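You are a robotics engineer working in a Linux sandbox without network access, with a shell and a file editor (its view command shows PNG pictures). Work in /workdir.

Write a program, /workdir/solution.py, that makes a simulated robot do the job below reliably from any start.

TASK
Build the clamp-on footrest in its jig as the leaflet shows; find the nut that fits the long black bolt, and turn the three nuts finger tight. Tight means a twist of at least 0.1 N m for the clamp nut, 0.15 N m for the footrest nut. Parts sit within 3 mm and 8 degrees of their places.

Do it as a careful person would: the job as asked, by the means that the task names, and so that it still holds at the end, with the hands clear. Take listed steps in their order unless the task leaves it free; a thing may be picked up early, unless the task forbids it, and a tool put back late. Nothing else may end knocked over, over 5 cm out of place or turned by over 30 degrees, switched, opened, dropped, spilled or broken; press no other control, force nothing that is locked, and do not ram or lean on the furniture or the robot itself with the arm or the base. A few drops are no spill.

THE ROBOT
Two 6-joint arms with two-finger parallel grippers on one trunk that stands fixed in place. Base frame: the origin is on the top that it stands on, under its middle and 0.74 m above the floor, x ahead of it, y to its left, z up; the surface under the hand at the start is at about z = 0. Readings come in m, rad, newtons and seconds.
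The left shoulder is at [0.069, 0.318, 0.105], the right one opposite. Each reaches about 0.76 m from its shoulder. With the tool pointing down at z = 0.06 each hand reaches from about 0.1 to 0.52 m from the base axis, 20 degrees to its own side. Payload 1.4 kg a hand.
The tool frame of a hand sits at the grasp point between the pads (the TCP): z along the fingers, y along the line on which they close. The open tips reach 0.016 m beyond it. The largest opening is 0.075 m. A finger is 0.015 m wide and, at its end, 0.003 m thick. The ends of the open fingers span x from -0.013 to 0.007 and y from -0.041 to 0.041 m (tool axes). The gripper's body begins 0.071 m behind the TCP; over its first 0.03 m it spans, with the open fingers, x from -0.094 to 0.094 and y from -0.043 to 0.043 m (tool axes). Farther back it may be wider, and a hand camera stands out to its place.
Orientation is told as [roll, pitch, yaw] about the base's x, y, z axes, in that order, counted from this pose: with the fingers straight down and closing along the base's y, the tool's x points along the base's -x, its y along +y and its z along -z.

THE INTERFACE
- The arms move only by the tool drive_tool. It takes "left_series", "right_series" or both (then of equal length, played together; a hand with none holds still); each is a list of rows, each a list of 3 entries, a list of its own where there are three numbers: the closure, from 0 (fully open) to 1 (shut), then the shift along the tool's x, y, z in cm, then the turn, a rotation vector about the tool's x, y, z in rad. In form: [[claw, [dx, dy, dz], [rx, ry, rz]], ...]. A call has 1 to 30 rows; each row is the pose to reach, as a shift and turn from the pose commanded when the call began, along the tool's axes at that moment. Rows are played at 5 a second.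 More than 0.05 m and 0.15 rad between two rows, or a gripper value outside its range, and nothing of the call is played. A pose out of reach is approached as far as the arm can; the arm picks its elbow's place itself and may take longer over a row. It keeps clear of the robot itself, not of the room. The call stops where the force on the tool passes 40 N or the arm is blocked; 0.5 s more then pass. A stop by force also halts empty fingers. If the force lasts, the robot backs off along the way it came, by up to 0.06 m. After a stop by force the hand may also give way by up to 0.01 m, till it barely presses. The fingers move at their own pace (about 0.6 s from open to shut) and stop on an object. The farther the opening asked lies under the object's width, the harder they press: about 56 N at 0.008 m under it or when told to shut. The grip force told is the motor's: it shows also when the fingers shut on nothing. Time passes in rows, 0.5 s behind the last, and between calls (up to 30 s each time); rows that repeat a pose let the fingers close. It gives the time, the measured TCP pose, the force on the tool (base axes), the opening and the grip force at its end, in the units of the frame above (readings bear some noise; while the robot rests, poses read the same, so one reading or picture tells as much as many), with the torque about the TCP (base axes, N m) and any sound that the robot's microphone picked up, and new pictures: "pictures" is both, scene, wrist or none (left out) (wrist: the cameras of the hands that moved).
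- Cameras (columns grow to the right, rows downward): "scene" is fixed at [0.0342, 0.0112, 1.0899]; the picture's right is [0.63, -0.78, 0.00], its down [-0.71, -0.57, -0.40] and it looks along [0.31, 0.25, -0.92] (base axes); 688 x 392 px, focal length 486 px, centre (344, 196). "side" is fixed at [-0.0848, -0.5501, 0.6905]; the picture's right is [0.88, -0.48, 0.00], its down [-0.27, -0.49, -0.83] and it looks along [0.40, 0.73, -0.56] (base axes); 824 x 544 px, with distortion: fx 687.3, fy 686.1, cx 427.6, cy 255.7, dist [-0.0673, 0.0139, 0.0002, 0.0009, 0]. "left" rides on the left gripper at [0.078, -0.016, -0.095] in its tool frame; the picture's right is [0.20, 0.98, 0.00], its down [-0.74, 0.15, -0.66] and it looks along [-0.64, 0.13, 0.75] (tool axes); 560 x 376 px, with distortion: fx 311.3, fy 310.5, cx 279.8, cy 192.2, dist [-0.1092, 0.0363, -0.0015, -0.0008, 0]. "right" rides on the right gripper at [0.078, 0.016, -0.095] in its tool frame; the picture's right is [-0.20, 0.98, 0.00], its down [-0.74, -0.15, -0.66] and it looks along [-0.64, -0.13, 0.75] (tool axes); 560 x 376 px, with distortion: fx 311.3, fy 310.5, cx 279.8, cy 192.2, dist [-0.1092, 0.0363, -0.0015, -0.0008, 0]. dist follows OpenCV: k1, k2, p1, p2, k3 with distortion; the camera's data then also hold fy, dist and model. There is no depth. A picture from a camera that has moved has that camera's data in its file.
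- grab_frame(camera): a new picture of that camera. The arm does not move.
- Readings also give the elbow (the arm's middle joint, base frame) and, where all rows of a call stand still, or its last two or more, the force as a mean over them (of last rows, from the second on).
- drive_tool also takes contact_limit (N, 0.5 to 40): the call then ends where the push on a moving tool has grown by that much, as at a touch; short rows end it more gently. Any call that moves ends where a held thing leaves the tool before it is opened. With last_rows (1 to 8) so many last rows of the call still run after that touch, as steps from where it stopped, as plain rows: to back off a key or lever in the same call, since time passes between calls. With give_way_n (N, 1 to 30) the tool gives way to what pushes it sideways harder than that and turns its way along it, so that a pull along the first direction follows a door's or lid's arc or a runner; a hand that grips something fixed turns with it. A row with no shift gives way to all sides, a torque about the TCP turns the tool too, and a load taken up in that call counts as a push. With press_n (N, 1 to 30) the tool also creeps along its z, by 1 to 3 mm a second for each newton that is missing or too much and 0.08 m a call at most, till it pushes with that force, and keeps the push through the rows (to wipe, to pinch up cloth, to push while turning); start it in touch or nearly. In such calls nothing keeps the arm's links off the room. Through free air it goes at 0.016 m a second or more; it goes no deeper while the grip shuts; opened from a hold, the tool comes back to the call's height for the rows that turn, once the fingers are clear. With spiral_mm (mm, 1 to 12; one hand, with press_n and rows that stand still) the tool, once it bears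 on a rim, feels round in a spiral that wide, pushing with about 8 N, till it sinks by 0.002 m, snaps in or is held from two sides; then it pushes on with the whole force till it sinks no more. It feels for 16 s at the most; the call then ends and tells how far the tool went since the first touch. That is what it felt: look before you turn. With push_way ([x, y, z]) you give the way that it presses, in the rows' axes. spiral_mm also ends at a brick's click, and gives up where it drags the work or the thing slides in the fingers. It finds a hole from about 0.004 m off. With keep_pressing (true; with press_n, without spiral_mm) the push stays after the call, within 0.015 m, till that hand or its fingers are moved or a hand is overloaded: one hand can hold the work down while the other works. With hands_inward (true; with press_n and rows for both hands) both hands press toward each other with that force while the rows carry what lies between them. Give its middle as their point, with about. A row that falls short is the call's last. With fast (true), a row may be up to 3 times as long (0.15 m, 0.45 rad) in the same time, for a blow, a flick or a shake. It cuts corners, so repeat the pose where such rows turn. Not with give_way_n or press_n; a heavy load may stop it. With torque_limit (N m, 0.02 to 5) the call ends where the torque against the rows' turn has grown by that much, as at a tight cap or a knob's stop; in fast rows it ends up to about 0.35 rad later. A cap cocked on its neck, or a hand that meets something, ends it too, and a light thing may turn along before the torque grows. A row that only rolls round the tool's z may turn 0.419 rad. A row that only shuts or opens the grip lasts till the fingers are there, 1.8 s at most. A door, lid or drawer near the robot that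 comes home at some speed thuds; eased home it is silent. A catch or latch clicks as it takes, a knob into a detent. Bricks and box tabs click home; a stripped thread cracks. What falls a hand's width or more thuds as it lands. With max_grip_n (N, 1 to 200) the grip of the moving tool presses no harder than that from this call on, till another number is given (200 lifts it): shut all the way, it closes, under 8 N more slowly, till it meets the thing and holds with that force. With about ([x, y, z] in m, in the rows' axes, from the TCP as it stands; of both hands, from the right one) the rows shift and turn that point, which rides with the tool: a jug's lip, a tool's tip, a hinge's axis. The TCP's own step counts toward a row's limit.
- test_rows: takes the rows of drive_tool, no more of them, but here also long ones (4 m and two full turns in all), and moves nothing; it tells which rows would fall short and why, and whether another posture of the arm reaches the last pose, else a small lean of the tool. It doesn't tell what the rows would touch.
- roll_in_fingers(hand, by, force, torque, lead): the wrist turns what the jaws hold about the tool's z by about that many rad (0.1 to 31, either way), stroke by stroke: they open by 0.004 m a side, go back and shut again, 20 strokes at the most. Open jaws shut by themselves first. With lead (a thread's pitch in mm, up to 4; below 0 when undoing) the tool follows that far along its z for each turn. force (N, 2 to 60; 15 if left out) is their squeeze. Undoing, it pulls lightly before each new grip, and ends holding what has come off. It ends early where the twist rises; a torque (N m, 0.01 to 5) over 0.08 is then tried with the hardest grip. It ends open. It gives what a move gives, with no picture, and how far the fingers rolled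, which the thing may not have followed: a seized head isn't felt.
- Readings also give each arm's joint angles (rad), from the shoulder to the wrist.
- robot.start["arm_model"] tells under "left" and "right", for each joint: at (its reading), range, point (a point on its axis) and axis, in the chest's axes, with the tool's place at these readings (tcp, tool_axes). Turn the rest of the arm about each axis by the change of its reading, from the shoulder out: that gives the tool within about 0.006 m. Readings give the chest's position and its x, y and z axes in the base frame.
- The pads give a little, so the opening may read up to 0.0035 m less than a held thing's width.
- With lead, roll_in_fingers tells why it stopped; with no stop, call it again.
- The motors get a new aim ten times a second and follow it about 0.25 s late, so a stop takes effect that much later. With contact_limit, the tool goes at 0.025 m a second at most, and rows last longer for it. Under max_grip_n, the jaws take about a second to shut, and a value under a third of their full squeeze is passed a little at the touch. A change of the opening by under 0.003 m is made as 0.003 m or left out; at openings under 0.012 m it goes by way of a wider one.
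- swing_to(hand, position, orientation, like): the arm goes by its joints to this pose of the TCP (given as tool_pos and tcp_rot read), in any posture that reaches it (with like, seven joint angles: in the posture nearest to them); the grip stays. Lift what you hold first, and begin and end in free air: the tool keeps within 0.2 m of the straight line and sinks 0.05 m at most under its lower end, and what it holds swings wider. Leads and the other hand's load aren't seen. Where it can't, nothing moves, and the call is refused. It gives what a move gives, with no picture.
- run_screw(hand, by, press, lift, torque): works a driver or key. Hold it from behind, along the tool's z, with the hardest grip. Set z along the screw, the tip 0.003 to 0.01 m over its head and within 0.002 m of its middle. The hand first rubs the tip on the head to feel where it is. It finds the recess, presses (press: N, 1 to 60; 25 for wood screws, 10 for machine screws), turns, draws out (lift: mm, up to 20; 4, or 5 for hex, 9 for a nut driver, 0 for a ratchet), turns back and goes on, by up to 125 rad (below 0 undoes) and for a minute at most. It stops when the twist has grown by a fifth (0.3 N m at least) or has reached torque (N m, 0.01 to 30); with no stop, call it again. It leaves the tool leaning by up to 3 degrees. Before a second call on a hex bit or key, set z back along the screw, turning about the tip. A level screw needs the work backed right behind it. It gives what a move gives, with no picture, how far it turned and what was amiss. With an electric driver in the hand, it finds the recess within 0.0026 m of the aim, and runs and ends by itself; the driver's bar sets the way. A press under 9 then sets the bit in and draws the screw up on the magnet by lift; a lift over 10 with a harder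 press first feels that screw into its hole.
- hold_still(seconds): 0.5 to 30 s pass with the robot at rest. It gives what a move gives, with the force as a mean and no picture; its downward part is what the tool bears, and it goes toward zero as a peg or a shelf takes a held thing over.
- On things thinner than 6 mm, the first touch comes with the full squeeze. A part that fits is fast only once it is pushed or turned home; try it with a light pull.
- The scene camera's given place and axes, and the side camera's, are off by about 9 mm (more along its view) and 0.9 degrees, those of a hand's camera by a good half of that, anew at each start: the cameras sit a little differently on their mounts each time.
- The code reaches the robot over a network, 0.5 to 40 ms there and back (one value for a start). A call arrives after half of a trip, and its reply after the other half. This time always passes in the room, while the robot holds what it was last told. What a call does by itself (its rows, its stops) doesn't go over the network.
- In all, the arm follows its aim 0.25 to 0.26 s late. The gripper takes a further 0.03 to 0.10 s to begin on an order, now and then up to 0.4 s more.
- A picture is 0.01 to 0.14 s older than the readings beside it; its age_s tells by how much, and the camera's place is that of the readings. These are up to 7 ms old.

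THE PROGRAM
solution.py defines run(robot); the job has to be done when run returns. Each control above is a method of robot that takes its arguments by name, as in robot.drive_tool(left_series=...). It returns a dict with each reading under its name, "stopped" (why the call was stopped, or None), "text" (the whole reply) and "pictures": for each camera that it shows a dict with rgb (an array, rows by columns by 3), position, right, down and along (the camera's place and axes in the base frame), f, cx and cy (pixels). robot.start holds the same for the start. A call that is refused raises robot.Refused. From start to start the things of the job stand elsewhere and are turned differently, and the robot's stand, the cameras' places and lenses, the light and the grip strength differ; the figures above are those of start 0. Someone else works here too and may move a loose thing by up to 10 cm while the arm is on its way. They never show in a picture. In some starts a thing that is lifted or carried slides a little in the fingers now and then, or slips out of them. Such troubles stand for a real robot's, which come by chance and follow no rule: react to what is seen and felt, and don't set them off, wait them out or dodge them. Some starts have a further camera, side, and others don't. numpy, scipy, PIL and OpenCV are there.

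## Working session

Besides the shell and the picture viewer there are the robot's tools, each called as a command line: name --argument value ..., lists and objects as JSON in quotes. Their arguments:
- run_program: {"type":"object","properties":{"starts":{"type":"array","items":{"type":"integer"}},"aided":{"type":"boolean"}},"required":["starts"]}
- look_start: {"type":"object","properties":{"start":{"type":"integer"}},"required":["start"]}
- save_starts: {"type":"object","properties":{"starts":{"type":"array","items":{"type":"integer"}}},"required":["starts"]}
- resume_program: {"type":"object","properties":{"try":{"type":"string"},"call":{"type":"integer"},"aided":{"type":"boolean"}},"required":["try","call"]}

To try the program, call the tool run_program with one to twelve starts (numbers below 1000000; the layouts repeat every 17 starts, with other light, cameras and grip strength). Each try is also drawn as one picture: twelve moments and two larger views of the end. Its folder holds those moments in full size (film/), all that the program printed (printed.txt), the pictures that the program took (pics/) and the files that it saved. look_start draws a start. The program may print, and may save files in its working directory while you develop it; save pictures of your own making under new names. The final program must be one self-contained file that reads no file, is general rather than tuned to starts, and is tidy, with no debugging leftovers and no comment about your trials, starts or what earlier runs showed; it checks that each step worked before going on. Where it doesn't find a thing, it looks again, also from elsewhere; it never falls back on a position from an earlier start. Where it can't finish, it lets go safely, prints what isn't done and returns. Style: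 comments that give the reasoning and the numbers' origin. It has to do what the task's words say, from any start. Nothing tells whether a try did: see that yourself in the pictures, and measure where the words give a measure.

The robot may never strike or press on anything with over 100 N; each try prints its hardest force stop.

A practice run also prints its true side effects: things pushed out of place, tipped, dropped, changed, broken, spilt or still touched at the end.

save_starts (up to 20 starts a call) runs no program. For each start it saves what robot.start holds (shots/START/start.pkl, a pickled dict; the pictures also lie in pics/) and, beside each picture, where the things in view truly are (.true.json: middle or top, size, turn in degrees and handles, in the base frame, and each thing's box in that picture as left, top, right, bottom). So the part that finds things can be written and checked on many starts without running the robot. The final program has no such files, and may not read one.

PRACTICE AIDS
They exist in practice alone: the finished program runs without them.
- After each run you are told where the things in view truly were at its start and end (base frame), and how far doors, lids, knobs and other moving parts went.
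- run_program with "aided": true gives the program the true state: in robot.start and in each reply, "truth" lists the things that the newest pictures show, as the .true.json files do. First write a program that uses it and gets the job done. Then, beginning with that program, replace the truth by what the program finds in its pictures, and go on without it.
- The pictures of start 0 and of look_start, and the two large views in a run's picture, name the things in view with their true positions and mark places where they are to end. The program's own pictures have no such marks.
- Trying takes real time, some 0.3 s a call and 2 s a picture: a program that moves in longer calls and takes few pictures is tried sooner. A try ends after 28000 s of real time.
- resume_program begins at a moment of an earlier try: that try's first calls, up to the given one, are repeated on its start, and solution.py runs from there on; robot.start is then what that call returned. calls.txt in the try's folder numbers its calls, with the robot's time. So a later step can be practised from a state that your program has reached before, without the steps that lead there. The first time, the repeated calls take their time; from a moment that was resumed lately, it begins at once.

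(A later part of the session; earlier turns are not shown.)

```bash
cd /workdir; cat src/e_hand.py src/f_plan.py
```

```text
# ---------------------------------------------------------------------------------- the hand

OPEN = 0.075
RAIL_ROW = 338          # below this row of a hand's picture the gripper's rail may show
# Where the hand cameras are meant to sit in the tool frame (the mean of what the robot tells).
MOUNTS = {"left": pose((0.078, -0.0162, -0.095), (-0.5998, -0.4876, 1.303)),
          "right": pose((0.078, 0.0161, -0.095), (-0.5149, -0.6322, 1.6898))}
# What the calibration finds, with its spread beforehand: the offset of each joint's reading, the
# play in each joint, a shift of the whole arm, and the camera's shift and turn on its mount.
OFFSET, PLAY, SHIFT, MOUNT = slice(0, 6), slice(6, 12), slice(12, 15), slice(15, 21)
CALIBRATION_DOUBT = np.r_[0.015, 0.007, 0.01, [0.1] * 3, [0.002] * 6, [0.003] * 3, [0.004] * 3, [0.005] * 3]
# The fingertips are only millimetres from where they are read although they are turned by degrees, so
# the shift is counted at the TCP in this posture, in the middle of the arm's range.
MIDDLE = np.array([0, 0.44, 1.3, 1.41, PI / 2, 0])


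def hand_balls():
    """Balls (x, y, z, radius) in the tool frame that cover the +y finger, and the gripper's body.

    The farther from the fingertips, the more a small turn of the tool tells, and the larger they are.
    """
    finger = []
    for solid in FINGER.solids:
        for t in np.linspace(0, 1, 4):
            layer = solid[:4] + t * (solid[4:] - solid[:4])
            (x0, _, z), (x1, thick, _) = layer.min(0), layer.max(0)
            xs, radius = np.linspace(x0, x1, int((x1 - x0) / (9 * MM)) + 2), 0.05 * (TIP - z)
            finger.append(grid(xs, (radius, thick), [z], [radius]).round(6))
    rail = np.vstack([grid(np.linspace(-94, 8, 10), np.linspace(-43, 43, 8), [-71], [5]),
                      grid(np.linspace(-84, -2, 4), (-33, 0, 33), [-88], [16])])
    motor = grid([-44], [0], [-110, -135], [34])
    camera = np.array([[82, 0, -100, 26], [50, 0, -120, 20], [20, 0, -125, 20]])
    return np.unique(np.vstack(finger), axis=0), np.vstack([rail, motor, camera]) * MM


FINGER_BALLS, BODY_BALLS = hand_balls()


class Hand:
    """One arm with its gripper and camera.

    Joint angles are always the readings' ones; poses are true ones, after calibration.
    """

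    def __init__(self, robot, side):
        self.robot, self.side, self.arm = robot, side, Arm(robot.start, side)
        self.calibration = np.zeros(21)
        self.calibrated = False
        self.table = None           # the table's tones in its camera
        self.held = None            # the Thing in the fingers, with its pose in the tool frame
        self.held_width = 0
        self.opening = OPEN         # as commanded
        self.play = np.zeros(6)     # at which end of its play each joint is
        self.q = np.array(robot.start[side + "_joint angles"])[JOINTS]
        self.aim = None             # the commanded joint angles, None while they are not known
        # A joint trails its command by sag + friction * (way it last moved). Both are tracked, from
        # 0.005 to 0.015 rad of friction at first, and are added to every command.
        self.way = np.zeros(6)
        self.lag = np.c_[np.zeros(6), [0.005, 0.015, 0.015, 0.013, 0.008, 0.007]]
        self.lag_doubt = np.tile(np.diag([0.01, 0.005]) ** 2, (6, 1, 1))
        self.read(robot.start)

    def read(self, reply):
        """Take the joint angles from a reply, refined by the tool's position, which is told more finely."""
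        q = np.array(reply[self.side + "_joint angles"])[JOINTS]
        J = self.arm.jacobian(q)[:3]
        miss = np.array(reply[self.side + "_tool_pos"]) - self.arm.forward(q)[:3, 3]
        q += J.T @ np.linalg.solve(J @ J.T + 0.03 * np.eye(3), miss)
        self.play = np.clip(self.play + (q - self.q) / 0.005, -1, 1)
        self.q, self.width, self.reply = q, reply[self.side + "_width"], reply

    def tool_at(self, q, play=0, calibration=None):
        c = self.calibration if calibration is None else calibration
        return pose(self.shift(c)) @ self.arm.forward(q + c[OFFSET] + c[PLAY] * play)

    def shift(self, calibration=None):
        c = self.calibration if calibration is None else calibration
        read, true = self.arm.forward([MIDDLE, MIDDLE + c[OFFSET]])[:, :3, 3]
        return c[SHIFT] + read - true

    def mount(self, calibration=None):
        c = (self.calibration if calibration is None else calibration)[MOUNT]
        return pose(c[:3]) @ moved(MOUNTS[self.side], np.r_[0, 0, 0, c[3:]])

    @property
    def tool(self):
        return self.tool_at(self.q, self.play)

    @property
    def column(self):
        """Points up the waist."""
        return np.c_[np.tile(self.arm.base, (3, 1)), (0.02, 0.06, 0.1)] + self.shift()

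    def solve(self, T):
        c = self.calibration
        return self.arm.inverse(pose(-self.shift()) @ T) - c[OFFSET] - c[PLAY] * self.play

    def balls(self, q, opening):
        """Balls that cover the gripper, and balls that cover the arm, at a stack of joint angles."""
        finger = FINGER_BALLS + (0, opening / 2, 0, 0)
        gripper = np.vstack([finger, finger * (1, -1, 1, 1), BODY_BALLS])
        gripper[-3:, 1] = MOUNTS[self.side][1, 3] * np.array([1, 0.7, 0.3])
        links = pose(self.shift()) @ self.arm.links(q + self.calibration[OFFSET])
        points = self.arm.points
        arm = [apply(links[:, i], np.linspace(points[i], points[i + 1], n)) for i, n in ((1, 8), (2, 8), (3, 3))]
        return apply(links[:, 5] @ self.arm.tool, gripper[:, :3]), gripper[:, 3], np.concatenate(arm, 1), 0.042

    def look(self):
        view = View(self.robot.grab_frame(camera=self.side)["pictures"][self.side])
        view.hand, view.q, view.play, view.width = self, self.q, self.play, self.width
        return self.place_camera(view)

    def place_camera(self, view):
        """Give a view of this hand its camera's pose, and blind it to the gripper."""
        view.T = self.tool_at(view.q, view.play) @ self.mount()
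        blind = np.zeros_like(view.blind)
        blind[RAIL_ROW:] = True
        for s in (-1, 1):
            blind |= view.silhouette(FINGER, inv(self.mount()) @ np.diag([1, s, 1, 1]) @ pose((0, view.width / 2, 0)))
        # Till the camera's place on its mount is known, the fingers may be 6 mm from where they are thought.
        view.blind = ndimage.binary_dilation(blind, iterations=3 if self.calibrated else 16)
        return view

    def look_close(self):
        """A view in which the fingers hide only what lies behind them."""
        view = self.look()
        view.blind = np.arange(len(view.blind))[:, None] + 0 * view.blind > RAIL_ROW
        view.screens = [(FINGER, inv(self.mount()) @ np.diag([1, s, 1, 1]) @ pose((0, view.width / 2, 0)))
                        for s in (-1, 1)]
        view.load = self.held and self.held.shape
        return view

    def find_aim(self):
        """Make the command known, which it is not at the start or after a stop: swing to where the tool is."""
        q = np.clip(self.q, self.arm.limits[:, 0] + 0.02, self.arm.limits[:, 1] - 0.02)
        T = self.arm.forward(q)
        self.read(self.robot.swing_to(hand=self.side, position=T[:3, 3].tolist(), like=np.insert(q, 2, 0).tolist(),
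                                      orientation=Rotation.from_matrix((T @ DOWN)[:3, :3]).as_euler("xyz").tolist()))
        self.aim, self.way = q, np.zeros(6)

    def play_rows(self, steps, opening, **options):
        """One call; raises Stopped if the robot ends it early or falls short."""
        rows = [[float(1 - opening / OPEN), (100 * T[:3, 3]).tolist(), turn_of(T).tolist()] for T in steps]
        reply = self.robot.drive_tool(**{self.side + "_series": rows}, **options)
        self.read(reply)
        self.opening = opening
        if reply["stopped"] or any("out of reach" in key for key in reply):
            self.aim = None
            raise Stopped(f"the {self.side} arm stopped: {reply['stopped'] or 'out of reach'}")

    def grip(self, opening, squeeze=200):
        """Move the fingers alone."""
        self.play_rows([np.eye(4)] * 2, min(opening, OPEN), max_grip_n=squeeze)

    def follow(self, path, opening=None, hold=2, free=True, **options):
        """Move through joint angles, one a row, and rest for some rows. free: nothing is touched."""
        if self.aim is None:
            self.find_aim()
        path = np.atleast_2d(path)
        before, aims = self.q, [self.aim]
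        for last, q in zip(np.vstack([before, path]), path):
            self.way = np.clip(self.way + (q - last) / 0.0015, -1, 1)
            aim = np.clip(q + self.lag[:, 0] + self.lag[:, 1] * self.way,
                          self.arm.limits[:, 0] + 0.005, self.arm.limits[:, 1] - 0.005)
            step = inv(self.arm.forward(aims[-1])) @ self.arm.forward(aim)
            n = int(max(norm(step[:3, 3]) / 0.047, norm(turn_of(step)) / 0.14)) + 1   # a row's limits
            aims += list(np.linspace(aims[-1], aim, n + 1)[1:])
        aims = np.array(aims[1:] + aims[-1:] * hold)
        for first in range(0, len(aims), 30):
            chunk = aims[first:first + 30]
            self.play_rows(inv(self.arm.forward(self.aim)) @ self.arm.forward(chunk),
                           self.opening if opening is None else min(opening, OPEN), **options)
            self.aim = chunk[-1]
        if free:
            self.learn_lag(norm(self.q - before))

    def learn_lag(self, distance):
        """One Kalman step for each joint that is pushing against its friction."""
        self.lag_doubt += np.diag([0.0012 ** 2 + 0.008 ** 2 * distance, 0.0007 ** 2])
        for j in np.flatnonzero(abs(self.way) == 1):
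            h, P = np.array([1, self.way[j]]), self.lag_doubt[j]
            gain = P @ h / (h @ P @ h + 0.002 ** 2)
            self.lag[j] += gain * (self.aim[j] - self.q[j] - h @ self.lag[j])
            self.lag_doubt[j] = P - np.outer(gain, h @ P)
        self.lag = np.clip(self.lag, (-0.05, 0), (0.05, 0.04))

    def line(self, T, step=4 * MM, start=None):
        """Joint angles along the straight line to T."""
        start = self.tool if start is None else start
        off = inv(start) @ T
        x = np.r_[off[:3, 3], turn_of(off)]
        n = int(max(norm(x[:3]) / step, norm(x[3:]) / (10 * step))) + 1
        return self.solve(moved(start, np.outer(np.arange(1, n + 1) / n, x)))

    def glide(self, T, step=4 * MM, **options):
        """Go straight to T, by so much a row."""
        path = self.line(T, step)
        if self.arm.room(path).min() < -0.01:
            raise Trouble("a straight move is out of reach")
        self.follow(path, **options)

    def rise(self, height):
        """Go straight up by this height, or as far as the joints allow."""
        path = self.line(up(height) @ self.tool)
        path = path[np.cumprod(self.arm.room(path) > min(0.01, self.arm.room(self.q) - 0.01)).astype(bool)]
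        if len(path):
            self.follow(path)

    def settle(self, T, within=0.5 * MM, point=(0, 0, 0), tries=5, free=True):
        """Bring the tool to T, till a point that rides on it is there within so much.

        Where it may touch something, the joints' friction cannot be learnt; then what is missing is added to the aim.
        """
        extra = np.zeros(3)
        for attempt in range(tries):
            miss = (T - self.tool)[:3] @ (*point, 1)
            if norm(miss * (1, 1, 0.7)) < within:
                return
            if attempt and not free:
                extra += np.clip(miss, -3 * MM, 3 * MM) * (0.6, 0.6, 1)
            self.glide(pose(extra) @ T, free=free)


# ---------------------------------------------------------------------------------- keeping clear

WAIST = Shape([cylinder(42, 0, 150, n=12)])


class Bench:
    """What stands on the table, and the ways round it."""

    def __init__(self, hands):
        self.hands = hands
        self.things = []
        # The camera's pole with its foot, and the arms' mounting plates.
        self.fixed = [Thing("pole", pose(), Shape([cylinder(50, 0, 70, n=12), cylinder(24, 70, 900, n=12)]))]
        self.fixed += [Thing("plate", pose((*hand.arm.base, 0)), Shape([box(-37, 37, -100, 100, 0, 6)]))
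                       for hand in hands]
        # Till the leaflets have been seen, a row of them is assumed as near as they can stand.
        self.leaflets = [Thing("leaflet", pose((0.39, y, 0))) for y in (-0.63, -0.21, 0.21, 0.63)]
        self.floor = 0.125      # travel above this height, which clears the long bolt while that is loose

    def clearance(self, hand, q, opening=None, held=None, skip=(), floor=0.0):
        """How far the arm, gripper and held thing keep from everything else, up to 2 cm.

        q is a stack of joint angles, and floor a height, or one for each.
        """
        q = np.atleast_2d(q)
        out = np.full(len(q), -1.0)
        ok = hand.arm.room(q) > -0.01
        if not ok.any():
            return out
        gripper, radii, arm, thick = hand.balls(q[ok], hand.width if opening is None else opening)
        tool = hand.tool_at(q[ok])
        # The robot stops by itself where its fingers, taken as wide open, come this near to its waist
        # or upper arm. For the rest of the gripper these are the links' true sizes.
        wide, n = hand.balls(q[ok], OPEN)[0], 2 * len(FINGER_BALLS)
        gap = np.full(len(arm), 0.02)
        for a, b, finger, body in ((*hand.column[[0, -1], None], 0.054, 0.046), (arm[:, 0], arm[:, 7], 0.047, 0.028)):
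            off, axis = wide - a[:, None], (b - a)[:, None]
            along = np.clip((off * axis).sum(2, keepdims=True) / (axis ** 2).sum(2, keepdims=True), 0, 1)
            apart = norm(off - along * axis, axis=2)
            gap = np.minimum(gap, np.minimum(apart[:, :n].min(1) - finger, (apart - radii)[:, n:].min(1) - body))
        if held:
            load = apply(tool @ held.T, held.shape.points[::max(1, len(held.shape.points) // 150)])
            gripper, radii = np.concatenate([gripper, load], 1), np.r_[radii, np.zeros(load.shape[1])]
            gap = np.minimum(gap, np.where(load[..., 2] < 0.16, norm(load[..., :2] - hand.arm.base, axis=2), 1).min(1) - 0.045)
        gap = np.minimum(gap, (gripper[..., 2] - radii).min(1) - np.broadcast_to(floor, len(q))[ok])
        gap = np.minimum(gap, arm[:, 3:, 2].min(1) - thick - min(np.max(floor), 0.11))
        points = np.concatenate([gripper, arm], 1)
        radii = np.r_[radii, np.full(arm.shape[1], thick)]
        other = self.hands[hand is self.hands[0]]
        theirs, _, their_arm, _ = other.balls(other.q[None], other.width)
        theirs = np.vstack([theirs[0, ::40], their_arm[0], other.column])
        gap = np.minimum(gap, norm(points[:, ::-12, None] - theirs, axis=-1).min((1, 2)) - 0.1)
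        # Only postures whose gripper or arm comes near a thing are looked at closely.
        hull = np.concatenate([apply(tool, np.array([[0, 0, -0.04]])), arm], 1)
        for thing in self.fixed + self.leaflets + self.things:
            back = inv(thing.T)
            rough = thing.shape.distance(apply(back, hull.reshape(-1, 3)), 0.16).reshape(len(hull), -1)
            near = (rough[:, 0] < 0.16) | (rough.min(1) < thick + 0.02)
            if near.any() and thing not in skip:
                local = apply(back, points[near].reshape(-1, 3))
                big = np.tile(radii > 0.0051, near.sum())
                distance = np.empty(len(local))
                distance[big] = thing.shape.distance(local[big], 0.02 + thick)
                distance[~big] = thing.shape.distance(local[~big], 0.025)
                gap[near] = np.minimum(gap[near], (distance.reshape(near.sum(), -1) - radii).min(1))
        out[ok] = gap
        return out

    def robot_in(self, view):
        """The pixels of a hand's picture that show the arms, their plates or the pole."""
        camera = inv(view.T)
        mask = np.any([view.silhouette(thing.shape, camera @ thing.T) for thing in self.fixed], 0).astype(np.uint8)
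        for hand in self.hands:
            _, _, arm, thick = hand.balls((view.q if view.hand is hand else hand.q)[None], OPEN)
            for ball in apply(camera, np.vstack([hand.column, arm[0, :12]])):
                if ball[2] > 0.05 and abs(ball[:2]).max() < 1.4 * ball[2]:
                    cv2.circle(mask, np.round(view.pixels(ball)).astype(int), int(view.focal[0] * thick / ball[2]), 1, -1)
        return mask > 0

    def lowest(self, hand, q):
        gripper, radii, _, _ = hand.balls(q, hand.width)
        low = (gripper[..., 2] - radii).min(1)
        if hand.held:
            low = np.minimum(low, apply(hand.tool_at(q) @ hand.held.T, hand.held.shape.corners)[..., 2].min(1))
        return low

    def route(self, hand, goal):
        """Joint angles to pass on a free way to the goal.

        Low things that have no model, and parts that someone has moved, are cleared by a floor
        that rises from both ends of the way.
        """
        ends = np.array([hand.q, goal])
        places, lows = hand.tool_at(ends)[:, :3, 3], self.lowest(hand, ends)
        needs = np.minimum(self.clearance(hand, ends, held=hand.held) - 0.001, 0.012)

        def free(a, b):
            q = np.linspace(a, b, int(self.length(hand, a, b) / 0.015) + 3)
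            away = hand.tool_at(q)[:, None, :3, 3] - places
            floor = np.minimum((lows - 0.015 + 0.7 * norm(away[..., :2], axis=2)).min(1), self.floor - 0.012)
            need = np.minimum((needs + 0.1 * norm(away, axis=2)).min(1), 0.012)
            return all((self.clearance(hand, q[k::3], held=hand.held, floor=np.maximum(floor[k::3], 0))
                        >= need[k::3]).all() for k in range(3))

        if min(needs) < -0.5:
            raise Trouble("a pose is out of reach")
        if free(*ends):
            return [goal]
        # Trees of ways grow from both ends till they meet: first straight up, then at random into the open.
        random = np.random.default_rng(0)
        trees = [[[q]] for q in ends]
        for attempt in range(500):
            i = attempt % 2
            way = trees[i][0 if attempt < 16 else random.integers(len(trees[i]))]
            if attempt < 16 or random.uniform() < 0.3:
                via = self.higher(hand, way[-1], 0.02 * (attempt // 2 % 8 + 1))
            else:
                open_air = random.uniform((-0.4, -0.4, 1.0, 0.9, 1.4, 0), (0.4, 0.4, 1.8, 1.5, 1.75, 0))
                open_air[[0, 5]] += way[-1][::5] + random.choice(3, 2) / 2 * (ends[1 - i] - way[-1])[::5]
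                via = way[-1] + random.uniform(0.3, 1) * (open_air - way[-1])
            if hand.arm.room(via) > 0.03 and free(way[-1], via):
                trees[i].append(way + [via])
                for other in sorted(trees[1 - i], key=lambda other: norm(other[-1] - via))[:3]:
                    if free(via, other[-1]):
                        path = (way + [via] + other[::-1])[::1 - 2 * i]
                        for k in range(len(path) - 2, 0, -1):
                            if free(path[k - 1], path[k + 1]):
                                del path[k]
                        return np.array(path[1:])
        raise Trouble("no free way")

    @staticmethod
    def higher(hand, q, height):
        """The posture so much higher; pitched outward and drawn in where the wrist is at its limit."""
        T, pitches = hand.tool_at(q), np.arange(0, 1.3, 0.1)
        out = np.r_[T[:2, 3] - hand.arm.base, 0]
        poses = pose(turn=np.outer(pitches, np.cross(out, (0, 0, 1)) / norm(out))) @ T
        poses[:, :3, 3] = T[:3, 3] + (0, 0, height) - np.outer(0.1 * pitches * (norm(out) > 0.42), out)
        postures = hand.solve(poses)
        return postures[(hand.arm.room(postures) > 0.03).argmax()]

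    @staticmethod
    def length(hand, a, b):
        """About how far the gripper's farthest part goes between two postures."""
        T = hand.tool_at(np.linspace(a, b, 5))
        steps = inv(T[:-1]) @ T[1:]
        return (norm(steps[:, :3, 3], axis=1) + 0.12 * norm(turn_of(steps), axis=1)).sum()

    def travel(self, hand, goal, hold=4, opening=None):
        """Go to these joint angles through free air. Each leg eases in and out, so no corner is cut."""
        path, at = [], hand.q
        for via in self.route(hand, goal):
            if norm(via - at) > 1e-6:
                n = int(max(self.length(hand, at, via) / (0.022 if hand.held else 0.03), abs(via - at).max() / 0.1)) + 2
                t = np.arange(1, n + 1) / n
                path += list(at + np.outer(t - 0.6 * np.sin(2 * PI * t) / (2 * PI), via - at))
                at = via
        hand.follow(path or [goal], hold=hold, opening=opening)

    def viewpoints(self, hand, point, distances, floor, pitches=np.arange(-0.9, 0.7, 0.2), rolls=(0,)):
        """Postures from which the camera sees a point well above the fingers, and the cameras' poses."""
        yaw, pitch, roll, distance = grid(np.arange(-PI, PI, 0.3), pitches, rolls, distances).T
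        tool = about("z", yaw) @ about("y", pitch) @ about("x", roll) @ DOWN
        ray = (tool @ hand.mount())[:, :3, :3] @ (0, -0.25, 0.968)
        eye = point - ray * distance[:, None]
        tool[:, :3, 3] = eye - tool[:, :3, :3] @ hand.mount()[:3, 3]
        q = hand.solve(tool)
        keep = np.flatnonzero((hand.arm.room(q) > 0.06) & (tool[:, 2, 3] > floor + TIP) & (ray[:, 2] < -0.55))
        return q[keep], (tool @ hand.mount())[keep]

    def first_clear(self, hand, q, floor, margin=0.012):
        """The index of the first of these postures that is clear of everything, or None."""
        for first in range(0, len(q), 20):
            clear = self.clearance(hand, q[first:first + 20], held=hand.held, floor=floor - margin) >= margin
            if clear.any():
                return first + int(clear.argmax())
        return None

    def postures_to_see(self, hand, point, count, floor):
        """A few near postures from which a point shows from well different sides."""
        q, cameras = self.viewpoints(hand, point, (0.16, 0.19, 0.22, 0.26, 0.31, 0.37), floor, rolls=(-0.4, 0, 0.4))
        rays = cameras[:, :3, 3] - point
        distance = norm(rays, axis=1)
        rays /= distance[:, None]
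        cost = 10 * distance
        posts = [Thing("waist", pose((*other.arm.base, 0)), WAIST) for other in self.hands]
        for thing in self.fixed + self.leaflets + self.things + posts:
            back = inv(thing.T)
            if thing.shape.distance(apply(back, point[None]), 1)[0] > 0.012:
                cost += 3 * thing.shape.hides(apply(back, point[None])[0], apply(back, cameras[:, :3, 3]), 0.01)
        chosen, at = [], hand.q
        while len(chosen) < count:
            order = np.argsort(cost + 0.3 * norm(q - at, axis=1))[:400]
            first = self.first_clear(hand, q[order], floor)
            if first is None:
                break
            at = q[order[first]]
            chosen.append(at)
            cost += 3 * np.exp(-(norm(rays - rays[order[first]], axis=1) / 0.5) ** 2)
        return np.array(chosen)
```

```bash
cd /workdir; cat src/g_calib.py src/h_find.py src/i_grip.py
```

```text
# ---------------------------------------------------------------------------------- calibration

def blue(rgb):
    """The jig's blue: its share of blue over red is about 0.25, and the table's about -0.3."""
    rgb = cv2.blur(rgb, (3, 3)).astype(float)
    return (rgb[..., 2] - rgb[..., 0]) / (rgb[..., 2] + rgb[..., 0] + 10) > 0.06


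def jig_guesses(views):
    """Places on the table where a patch of the plate's size is blue and its surroundings are not."""
    xs, ys = np.arange(0, 0.62, 0.005), np.arange(-0.75, 0.8, 0.005)
    cells = grid(xs, ys, [0.015])
    count = total = 0
    for view in views:
        pixels = view.project(cells)
        count = count + view.shows(pixels)
        total = total + view.shows(pixels) * view.read(blue(view.rgb), pixels)
    share = (total / np.maximum(count, 1)).reshape(len(xs), len(ys))
    score = 2 * ndimage.uniform_filter(share, 25, mode="constant") - 1.5 * ndimage.uniform_filter(share, 41)
    score = ndimage.gaussian_filter(score, 1)
    peaks = np.argwhere((score == ndimage.maximum_filter(score, 31)) & (score > 0.25))
    return [pose((xs[i], ys[j], 0)) for i, j in sorted(peaks, key=lambda p: -score[tuple(p)])[:3]]


def tour(hand, q):
    """An order of these postures that always goes to the nearest one next."""
    left, order, at = list(range(len(q))), [], hand.q
    while left:
        order.append(min(left, key=lambda i: norm((q[i] - at) * (2, 1, 1, 1, 1, 1))))
        left.remove(order[-1])
        at = q[order[-1]]
    return order


def views_from(bench, hand, postures):
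    views = []
    for i in tour(hand, postures):
        try:
            bench.travel(hand, postures[i], hold=5)
            views.append(hand.look())
        except Trouble as trouble:
            print("a view is left out:", trouble)
    return views


def jig_views(bench, hand, jig, count):
    """Pictures of the jig from postures that differ as much as they can."""
    q, _ = bench.viewpoints(hand, jig[:3, 3] + (0, 0, 0.02), (0.2, 0.25, 0.3, 0.35), bench.floor,
                            rolls=np.arange(-0.6, 0.61, 0.2))
    q = q[bench.clearance(hand, q, floor=bench.floor - 0.01) > 0.015]
    if len(q) < count:
        raise Trouble("the jig cannot be seen from enough sides")
    spread = q * (1, 1, 1, 1, 1.3, 0.6)
    chosen = [norm(spread - spread.mean(0), axis=1).argmin()]
    while len(chosen) < count:
        chosen.append(norm(spread[:, None] - spread[chosen], axis=2).min(1).argmax())
    return views_from(bench, hand, q[chosen])


def calibrate(hand, views, jig, jig_known):
    """Fit the hand's calibration, and the jig's pose unless it is known, to pictures of the jig."""
    q, play = np.array([view.q for view in views]), np.array([view.play for view in views])

    def place(x):
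        cameras = hand.tool_at(q, play, x[:21]) @ hand.mount(x[:21])
        return inv(cameras) @ moved(jig, np.r_[x[21:23], 0, 0, 0, x[23]])

    doubt = np.r_[CALIBRATION_DOUBT, [1e-6] * 3 if jig_known else (0.015, 0.015, 0.3)]
    x = np.r_[hand.calibration, 0, 0, 0]
    if not hand.calibrated:
        # At first the jig shows up to 50 pixels from where it is expected, too far to match edges.
        # So the middles of the blue patches are matched first, and the jig's turn by their overlap.
        patches = []
        for view, T in zip(views, place(x)):
            labels, n = ndimage.label(blue(view.rgb) & ~view.blind)
            near = ndimage.binary_dilation(view.silhouette(JIG, T), iterations=25)
            patches.append(ndimage.binary_fill_holes(labels == 1 + np.bincount(labels[near], minlength=n + 2)[1:].argmax()))
        middle = np.array([[0, 0, 0.015]])
        for step in range(7):
            if step in (2, 4) and not jig_known:
                def overlap(yaw):
                    masks = [view.silhouette(JIG, T) & ~view.blind for view, T in zip(views, place(np.r_[x[:23], yaw]))]
                    return sum((a & b).sum() / max((a | b).sum(), 1) for a, b in zip(masks, patches))
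                best = max(x[23] + (np.arange(-PI, PI, PI / 18) if step == 2 else np.arange(-0.12, 0.13, 0.03)), key=overlap)
                jig, x[23] = jig @ about("z", best), 0
                x[21:23] = about("z", -best)[:2, :2] @ x[21:23]
            masks = [view.silhouette(JIG, T) & ~view.blind for view, T in zip(views, place(x))]
            good = np.array([min(a.sum(), b.sum()) > 1500 for a, b in zip(masks, patches)])
            if good.sum() < 4:
                raise Trouble("no jig here")
            miss = np.array([np.subtract(ndimage.center_of_mass(b), ndimage.center_of_mass(a))[::-1]
                             for a, b, ok in zip(masks, patches, good) if ok]).ravel()
            at = np.array([views[0].pixels(apply(place(x + 1e-6 * e), middle))[good].ravel()
                           for e in np.vstack([np.zeros(24), np.eye(24)])])
            J = (at[1:] - at[0]).T / 1e-6
            w = 1 / (1 + (miss / (60 if step < 2 else 8)) ** 2) / 4 ** 2
            x += np.linalg.solve(J.T @ (J * w[:, None]) + np.diag(doubt ** -2), J.T @ (w * miss) - x / doubt ** 2)
    # Edges of one picture err together by about 0.3 pixels, so each of some hundreds counts as 5 pixels.
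    sights = [(view, JIG, ()) for view in views]
    x, _ = fit(sights, place, x, doubt, (10, 8, 6, 5, 4, 3), np.zeros(24), noise=5)
    # Now the fingers are near enough to be matched too. They tie the camera to the tool.
    hand.calibration, hand.calibrated = x[:21], True
    bare = [copy.copy(hand.place_camera(view)) for view in views if view.width > OPEN - 0.001]
    for view in bare:
        view.blind = np.arange(len(view.blind))[:, None] + 0 * view.blind > RAIL_ROW
    x, _ = fit(sights + [(view, OPEN_FINGERS, ()) for view in bare],
               lambda x: np.concatenate([place(x), [inv(hand.mount(x[:21]))] * len(bare)]),
               x, doubt, (10, 8, 6, 4, 3, 2, 2), np.zeros(24), noise=5)
    found = fit(sights, place, x, np.full(24, 1e-9), (2,))[1]
    if found < 0.35:
        hand.calibration, hand.calibrated = np.zeros(21), False
        raise Trouble("the jig's edges do not fit")
    hand.calibration = x[:21]
    for view in views:
        hand.place_camera(view)
    return moved(jig, np.r_[x[21:23], 0, 0, 0, x[23]]), found


def survey(bench, hand, centre, radius, seen):
    """Look over the table round a centre, till it all has been seen well from two sides, as far as it can be."""
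    cells = grid(np.arange(-0.03, 0.56, 0.025), np.arange(-0.7, 0.76, 0.025), [0.005])
    cells = cells[norm(cells[:, :2] - centre[:2], axis=1) < radius]
    random = np.random.default_rng(len(seen))
    q = random.uniform(np.maximum(hand.arm.limits[:, 0] + 0.06, (-1.8, -0.8, 0.8, 0.2, 0.7, -3)),
                       np.minimum(hand.arm.limits[:, 1] - 0.06, (1.8, 0.8, 2.4, 3, 2.45, 3)), (30000, 6))
    tools = hand.tool_at(q)
    keep = (tools[:, 2, 3] > bench.floor + 0.02) & (tools[:, 2, 3] < 0.25) & ((tools @ hand.mount())[:, 2, 2] < -0.45)
    q = q[keep & (tools[:, 0, 3] > 0.05) & (abs(tools[:, 1, 3]) < 0.65)][:900]
    q = q[bench.clearance(hand, q, floor=bench.floor - 0.01) > 0.015]

    def quality(camera):
        """About the pixels per millimetre on each cell, up to 1.2."""
        eye, local = camera[:3, 3], apply(inv(camera), cells)
        rays = cells - eye
        length = norm(rays, axis=1)
        hidden = ~seen[0].shows(seen[0].pixels(local)) | (local[:, 2] < 0)
        for post in [(0, 0)] + [other.arm.base for other in bench.hands]:
            t = np.clip(rays[:, :2] @ (post - eye[:2]) / (rays[:, :2] ** 2).sum(1), 0, 1)
            hidden |= norm(eye[:2] + t[:, None] * rays[:, :2] - post, axis=1) < 0.045
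        return np.minimum(0.31 / length * np.sqrt(eye[2] / length), 1.2) * ~hidden

    best = np.sort([np.zeros(len(cells))] * 2 + [quality(view.T) for view in seen], axis=0)[-2:]
    options = np.array([quality(camera) for camera in hand.tool_at(q) @ hand.mount()])
    chosen = []
    while len(chosen) < 16:
        gain = (np.maximum(options - best[1], 0) + 0.6 * np.maximum(np.minimum(options, best[1]) - best[0], 0)).sum(1)
        gain[chosen] = 0
        if gain.max() < 5:
            break
        chosen.append(gain.argmax())
        best = np.sort([*best, options[chosen[-1]]], axis=0)[-2:]
    return views_from(bench, hand, q[chosen])


# ---------------------------------------------------------------------------------- finding parts

DARK, GREY, RED, BRASS, PAPER, BARE = range(6)
SILVER_NUTS = ("footrest nut", "oversize nut", "undersize nut")
# For each kind: its colour, and the turn about its z after which it looks the same (0: any).
LOOKS = {"bolt": (DARK, PI / 3), "U-bolt": (GREY, PI), "tube": (RED, PI), "saddle": (GREY, PI),
         "bracket": (DARK, 2 * PI), "rubber": (DARK, 0), "washer": (GREY, 0), "clamp nut": (BRASS, PI / 3),
         "leaflet": (PAPER, 2 * PI), **{kind: (GREY, PI / 3) for kind in SILVER_NUTS}}
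ON_TABLE = {"tube": 0.014}
REST = {"tube": 0.014, "U-bolt": 0.003, "bracket": 0.006}       # the heights of origins that are off the table
PROPPED = {"bracket": (-6, -3, 0, 4), "washer": (0, 5, 10)}     # these may lie aslant on a block: heights to try
BLOCKS = {"bracket": "rest", "washer": "puck"}


def ramp(value, none, full):
    return np.clip((value - none) / (full - none), 0, 1)


def tones(rgb):
    """Logarithms of brightness, of red over blue and of red over green: light only adds to them."""
    log = np.log(cv2.GaussianBlur(rgb, (0, 0), 0.8).astype(np.float32) + 4)
    return np.dstack([log.mean(2), log[..., 0] - log[..., 2], log[..., 0] - log[..., 1]])


def table_tone(views, jig):
    """The tones of the mat round the jig, in this camera and this light."""
    around = apply(jig, np.vstack([ring(r, 0, n=40) for r in (105, 125)]) * MM)
    pixels = [view.project(around) for view in views]
    return np.median(np.vstack([view.read(tones(view.rgb), at[view.shows(at)]) for view, at in zip(views, pixels)]), 0)


def colours(view):
    """How much each pixel looks like each colour, from 0 to 1.

    Against the table, red over blue is -0.4 on grey, black and white things, -0.95 on the jig and
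    +0.15 on brass; brightness is -0.4 to -1.4 on black, -0.3 to 0.4 on steel and 0.6 on paper;
    red over green is +1 on the tube. Brass differs so little that it is told by its contrasts.
    """
    light, warm, red = np.moveaxis(tones(view.rgb) - view.hand.table.astype(np.float32), 2, 0)
    table = (abs(warm) < 0.12) & ~view.blind
    light = light - (np.median(light[table]) if table.mean() > 0.05 else 0)
    neutral = ramp(warm, -0.1, -0.25) * ramp(warm, -0.8, -0.6)
    black = np.maximum(ramp(light, -0.15, -0.45) * ramp(warm, -0.03, -0.18), ramp(light, -0.6, -0.9))
    busy = np.sqrt(cv2.GaussianBlur((light - cv2.GaussianBlur(light, (0, 0), 3)) ** 2, (0, 0), 1.5))
    return np.dstack([black * ramp(warm, -0.8, -0.6), neutral * ramp(light, -0.8, -0.45), ramp(red, 0.3, 0.55),
                      ramp(busy, 0.03, 0.1) * ramp(warm, -0.15, 0) * ramp(red, 0.15, 0.06),
                      neutral * ramp(light, 0, 0.3),
                      ramp(abs(warm), 0.2, 0.12) * ramp(busy, 0.035, 0.02)]).astype(np.float32)


class Chart:
    """The colours of the space over the table, at a few heights, averaged over some views.

    A point inside a thing has the thing's colour from every side, and a point beside it has not.
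    """
    STEP = 2.5 * MM
    LEVELS = np.array([2, 6, 12, 24, 45, 65, 95]) * MM

    def __init__(self, bench, views, centre, half):
        self.views = views
        n = 4 * int(half / self.STEP / 2)
        self.corner = centre[:2] - (n - 1) / 2 * self.STEP
        coarse = (np.arange(n // 4) * 4 + 1.5) * self.STEP
        points = grid(self.LEVELS, self.corner[0] + coarse, self.corner[1] + coarse)[:, [1, 2, 0]]
        total = np.zeros((len(self.LEVELS), n, n, 7), np.float32)
        for view in views:
            robot = bench.robot_in(view)
            image = np.dstack([colours(view) * ~robot[..., None], np.where(robot, 0.15, 1)])
            image = (image * ~view.blind[..., None]).astype(np.float32)
            local = apply(inv(view.T), points).reshape(len(self.LEVELS), n // 4, n // 4, 3)
            for level, at in zip(total, local):
                pixels = cv2.resize(view.pixels(at).astype(np.float32), (n, n))
                weight = cv2.resize(((at[..., 2] > 0.03) / (0.04 + (at ** 2).sum(2))).astype(np.float32), (n, n))
                for part in (slice(0, 4), slice(4, 7)):
                    level[..., part] += cv2.remap(np.ascontiguousarray(image[..., part]), pixels, None,
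                                                  cv2.INTER_LINEAR) * weight[..., None]
        self.shares = total[..., :6] / (total[..., 6:] + 0.5)

    def place(self, cell):
        return np.r_[self.corner + np.multiply(cell, self.STEP), 0]

    def at(self, points, colour, level=0):
        cells = np.round((points[..., :2] - self.corner) / self.STEP).astype(int)
        inside = ((cells >= 0) & (cells < self.shares.shape[1])).all(-1)
        cells = cells.clip(0, self.shares.shape[1] - 1)
        return inside * self.shares[level, cells[..., 0], cells[..., 1], colour]

    def bare(self):
        """Points of the table, 2 cm apart, with nothing within 3 cm."""
        clear = ndimage.minimum_filter(ndimage.uniform_filter(self.shares[0, ..., BARE], 5), 21, mode="constant") > 0.5
        return self.corner + np.argwhere(clear[::8, ::8]) * 8 * self.STEP

    def peaks(self, kind, rest, yaws, count, known=()):
        """Poses (the rest pose, turned and shifted) at which the kind's colour fills its shape and no more.

        They lie where bare table is near, and outside of the known things.
        """
        shape, colour = SHAPES[kind], LOOKS[kind][0]
        margin = 0.02 if kind == "leaflet" else 0.007
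        reach = int((norm(apply(rest, shape.corners)[:, :2], axis=1).max() + margin) / self.STEP) + 1
        steps = np.arange(-reach, reach + 1) * self.STEP
        points = grid(self.LEVELS, steps, steps)[:, [1, 2, 0]]
        distance = shape.distance(apply(inv(rest), points), 2 * margin).reshape(-1, len(steps), len(steps))
        inside = distance < 0.5 * MM
        beside = (distance > 0.35 * margin) & (distance < margin)
        if kind == "leaflet":       # only its front counts; behind it is the wall
            front = (points[:, 0] < 0.05).reshape(distance.shape) & (self.LEVELS < 0.03)[:, None, None]
            inside, beside = inside & front, beside & front
        beside &= inside.any((1, 2), keepdims=True)
        kernels = (inside / inside.sum() - beside / beside.sum()).astype(np.float32)
        scores = []
        for yaw in yaws:
            turn = cv2.getRotationMatrix2D((reach, reach), np.degrees(yaw), 1)
            scores.append(sum(cv2.filter2D(np.ascontiguousarray(level[..., colour]), -1,
                                           cv2.warpAffine(kernel, turn, kernel.shape), borderType=cv2.BORDER_CONSTANT)
                              for level, kernel in zip(self.shares, kernels) if kernel.any()))
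        score, turn = np.max(scores, 0), np.argmax(scores, 0)
        score *= ndimage.uniform_filter(self.shares[0, ..., BARE], 33) > 0.12
        cells = np.argwhere((score == ndimage.maximum_filter(score, 61 if kind == "leaflet" else 9)) & (score > 0.1))
        found = []
        for cell in sorted(map(tuple, cells), key=lambda cell: -score[cell]):
            thing = Thing(kind, pose(self.place(cell)) @ about("z", yaws[turn[cell]]) @ rest)
            foot = thing.centre[None] * (1, 1, 0) + (0, 0, 0.003)
            if all(other.shape.distance(apply(inv(other.T), foot), 0.01) > 0.002 for other in known):
                found.append((thing, score[cell]))
            if len(found) == count:
                break
        return found

    def best_views(self, thing, count=5):
        """The nearest views that show the thing."""
        def share(view):
            local = apply(inv(view.T) @ thing.T, thing.shape.points[::5])
            return (view.shows(view.pixels(local)) & (local[:, 2] > 0.03)).mean() ** 2 / norm(local.mean(0))
        shares = [share(view) for view in self.views]
        return [self.views[i] for i in np.argsort(shares)[::-1][:count] if shares[i] > 0.3 * max(shares) > 0]


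def refine(thing, views, span, others=()):
    """Fit a thing that rests within a span of its pose. Returns its score."""
    period = LOOKS[thing.kind][1]
    yaws = np.arange(0, PI / 3, PI / 12) if 0 < period < 2 else np.arange(-0.1, 0.11, 0.05) if period else [0]
    if thing.kind == "bracket":
        yaws = np.r_[yaws, yaws + PI]
    level = pose(turn=turn_of(thing.T))
    propped = thing.kind in PROPPED
    thing.T, score = scan(thing, views, square(span, 1 * MM, np.array(PROPPED.get(thing.kind, [0])) * MM),
                          inv(level) @ about("z", yaws) @ level, others)
    if score > 0.12:
        thing.T, _ = (locate(thing, views, [0.003] * 3 + [0.3, 0.3, 0.05], (5, 4, 3, 3, 2, 2), others) if propped else
                      locate(thing, views, [0.002, 0.002, 0.001, 0, 0, 0.1], (2, 2), others))
    # The views disagree by a millimetre or two, which is as much as the nuts differ; so each gets its own shift.
    return np.mean([scan(thing, [view], square(2.5 * MM, 0.5 * MM), others=others)[1] for view in views] or 0)


def find(chart, kinds, known):
    """The likeliest thing of each of these kinds, as far as there is one. Each place goes to what fits it best."""
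    candidates = []
    for kind in set(kinds):
        yaws = [0] if LOOKS[kind][1] < 2 else np.arange(0, PI, PI / 16)
        for thing, colour in chart.peaks(kind, up(REST.get(kind, 0)), yaws, 10, known):
            thing.score = refine(thing, chart.best_views(thing, 4), 6 * MM) + 0.5 * colour
            candidates.append(thing)
    found, wanted = [], list(kinds)
    for thing in sorted(candidates, key=lambda thing: -thing.score):
        if thing.kind in wanted and not any(overlap(thing, other) for other in found):
            wanted.remove(thing.kind)
            found.append(thing)
    return found


def overlap(a, b):
    return any(p.shape.distance(apply(inv(p.T) @ q.T, q.shape.points[::7]), 0.01).min() < -1 * MM
               for p, q in ((a, b), (b, a))) or norm((a.centre - b.centre)[:2]) < 0.008


# ---------------------------------------------------------------------------------- grips

# For each kind: the grips' places along its x, turns about its z (at 0 the fingers close along its y)
# and widths; the heights of the fingertips over its origin; and how much of the pads lies on it.
GRIPS = {
    "bolt": ([(0, yaw, 12) for yaw in (0, 15, 30, 45)], (45, 60, 75, 88), 12),
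    "U-bolt": ([(0, 90, 46)], (36, 44), 12),
    "tube": ([(x, 0, 28) for x in (-28, -22, 22, 28)], (-6,), 11),
    "saddle": ([(-19, 0, 22.2), (19, 0, 22.2), (0, 0, 22.2), (0, 90, 58.2)], (3, 6), 10),
    "bracket": ([(x, yaw, 30) for x in range(-44, 29, 9) for yaw in (0, 180)], (-3, 0.5), 6),
    "rubber": ([(0, 0, 34)], (20, 32, 45, 56), 12),
    "washer": ([(0, 0, 32)], (0.3,), 3),
    "clamp nut": ([(0, 0, 12.9)], (4,), 7),
    "footrest nut": ([(0, 0, 19)], (4.5,), 9),
}
PAD = np.array([(x, 0, z) for z in np.arange(-10, 14.51, 0.25) for x in np.arange(-30, 6.31, 0.35)]) * MM
PAD = PAD[FINGER.distance(PAD, 0.01) < 1e-6]
SQUEEZE = {"rubber": 14}        # in newtons, where it is not to be the hardest
GAP = 5 * MM            # between each open finger and the part


@functools.cache
def grips(kind):
    """The tool's poses in the part's frame, the widths and the costs of all grips on a kind.

    A grip may lean about the line on which the fingers close: the wrist cannot hold the tool
    upright high over the table, and the gripper has to keep clear of the long bolt.
    """
    places, heights, band = GRIPS[kind]
    found = []
    for pitch in np.arange(-1.2, 1.21, 0.1):
        leaning = about("y", pitch) @ DOWN
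        pad = apply(leaning, PAD)
        lowest = pad[:, 2].min()
        middle = pad[pad[:, 2] < lowest + band * MM, 0].mean()
        for (x, yaw, width), height in itertools.product(places, heights):
            T = pose((x * MM, 0, height * MM)) @ about("z", np.radians(yaw)) @ pose((-middle, 0, -lowest)) @ leaning
            # Far from its middle, a part's weight twists it in the fingers.
            found.append((T, width * MM, (pitch + 0.1) ** 2 + (x / 80) ** 2 + 0.3 * (0 < height < 1)))
    return [np.array(column) for column in zip(*found)]


def twins(kind):
    """The turns about its z that leave a part as it is."""
    return about("z", np.arange(0, 2 * PI - 0.01, LOOKS[kind][1] or PI / 12))


def raised(poses, heights):
    """For each pose, the way straight up from it."""
    return up(heights) @ poses[:, None]


def plan_grip(bench, hand, choices, ends, spurned=()):
    """The best of these grips for a part that has to go along one of the ways given for each end of its trip.

    Each end is a stack of ways, and each way a stack of the part's poses, from where it rests.
    spurned lists poses of the tool that have failed. Returns the cost, the grip's pose and width,
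    and which way to take at each end; or None.
    """
    T, widths, costs = choices
    paths, rough = [], []
    for ways in ends:
        tools = ways[:, None] @ T[:, None]
        paths.append(hand.solve(tools))
        room = hand.arm.room(paths[-1]).min(2)
        rough.append(np.where(room > 0.03, 2 * ramp(room, 0.25, 0) ** 2, np.inf))
        for failed in spurned:
            off = inv(failed) @ tools[:, :, 0]
            rough[-1] += 2 * np.exp(-(norm(off[..., :3, 3], axis=-1) / 0.012) ** 2 - (3 - np.trace(off[..., :3, :3], 0, -2, -1)) / 0.15)
    bounds = costs + sum(cost.min(0) for cost in rough)
    best = None
    for j in np.argsort(bounds):
        if bounds[j] >= (best[0] - 0.05 if best else np.inf):
            break
        total, chosen = costs[j], []
        for q, cost in zip(paths, rough):
            ways = np.flatnonzero(np.isfinite(cost[:, j]))
            gap = bench.clearance(hand, q[ways, j].reshape(-1, 6), widths[j] + 2 * GAP).reshape(len(ways), -1)
            # Where the part rests, the fingertips are meant to be close to what it rests on.
            least = gap[:, 1:].min(1)
            cost = np.where((gap[:, 0] > 0) & (least > 1.5 * MM), cost[ways, j] + 3 * ramp(least, 4.5 * MM, 0) ** 2, np.inf)
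            total += cost.min()
            chosen.append(ways[cost.argmin()])
            if total == np.inf:
                break
        if total < (best[0] if best else np.inf):
            best = total, T[j], widths[j], chosen
    return best
```

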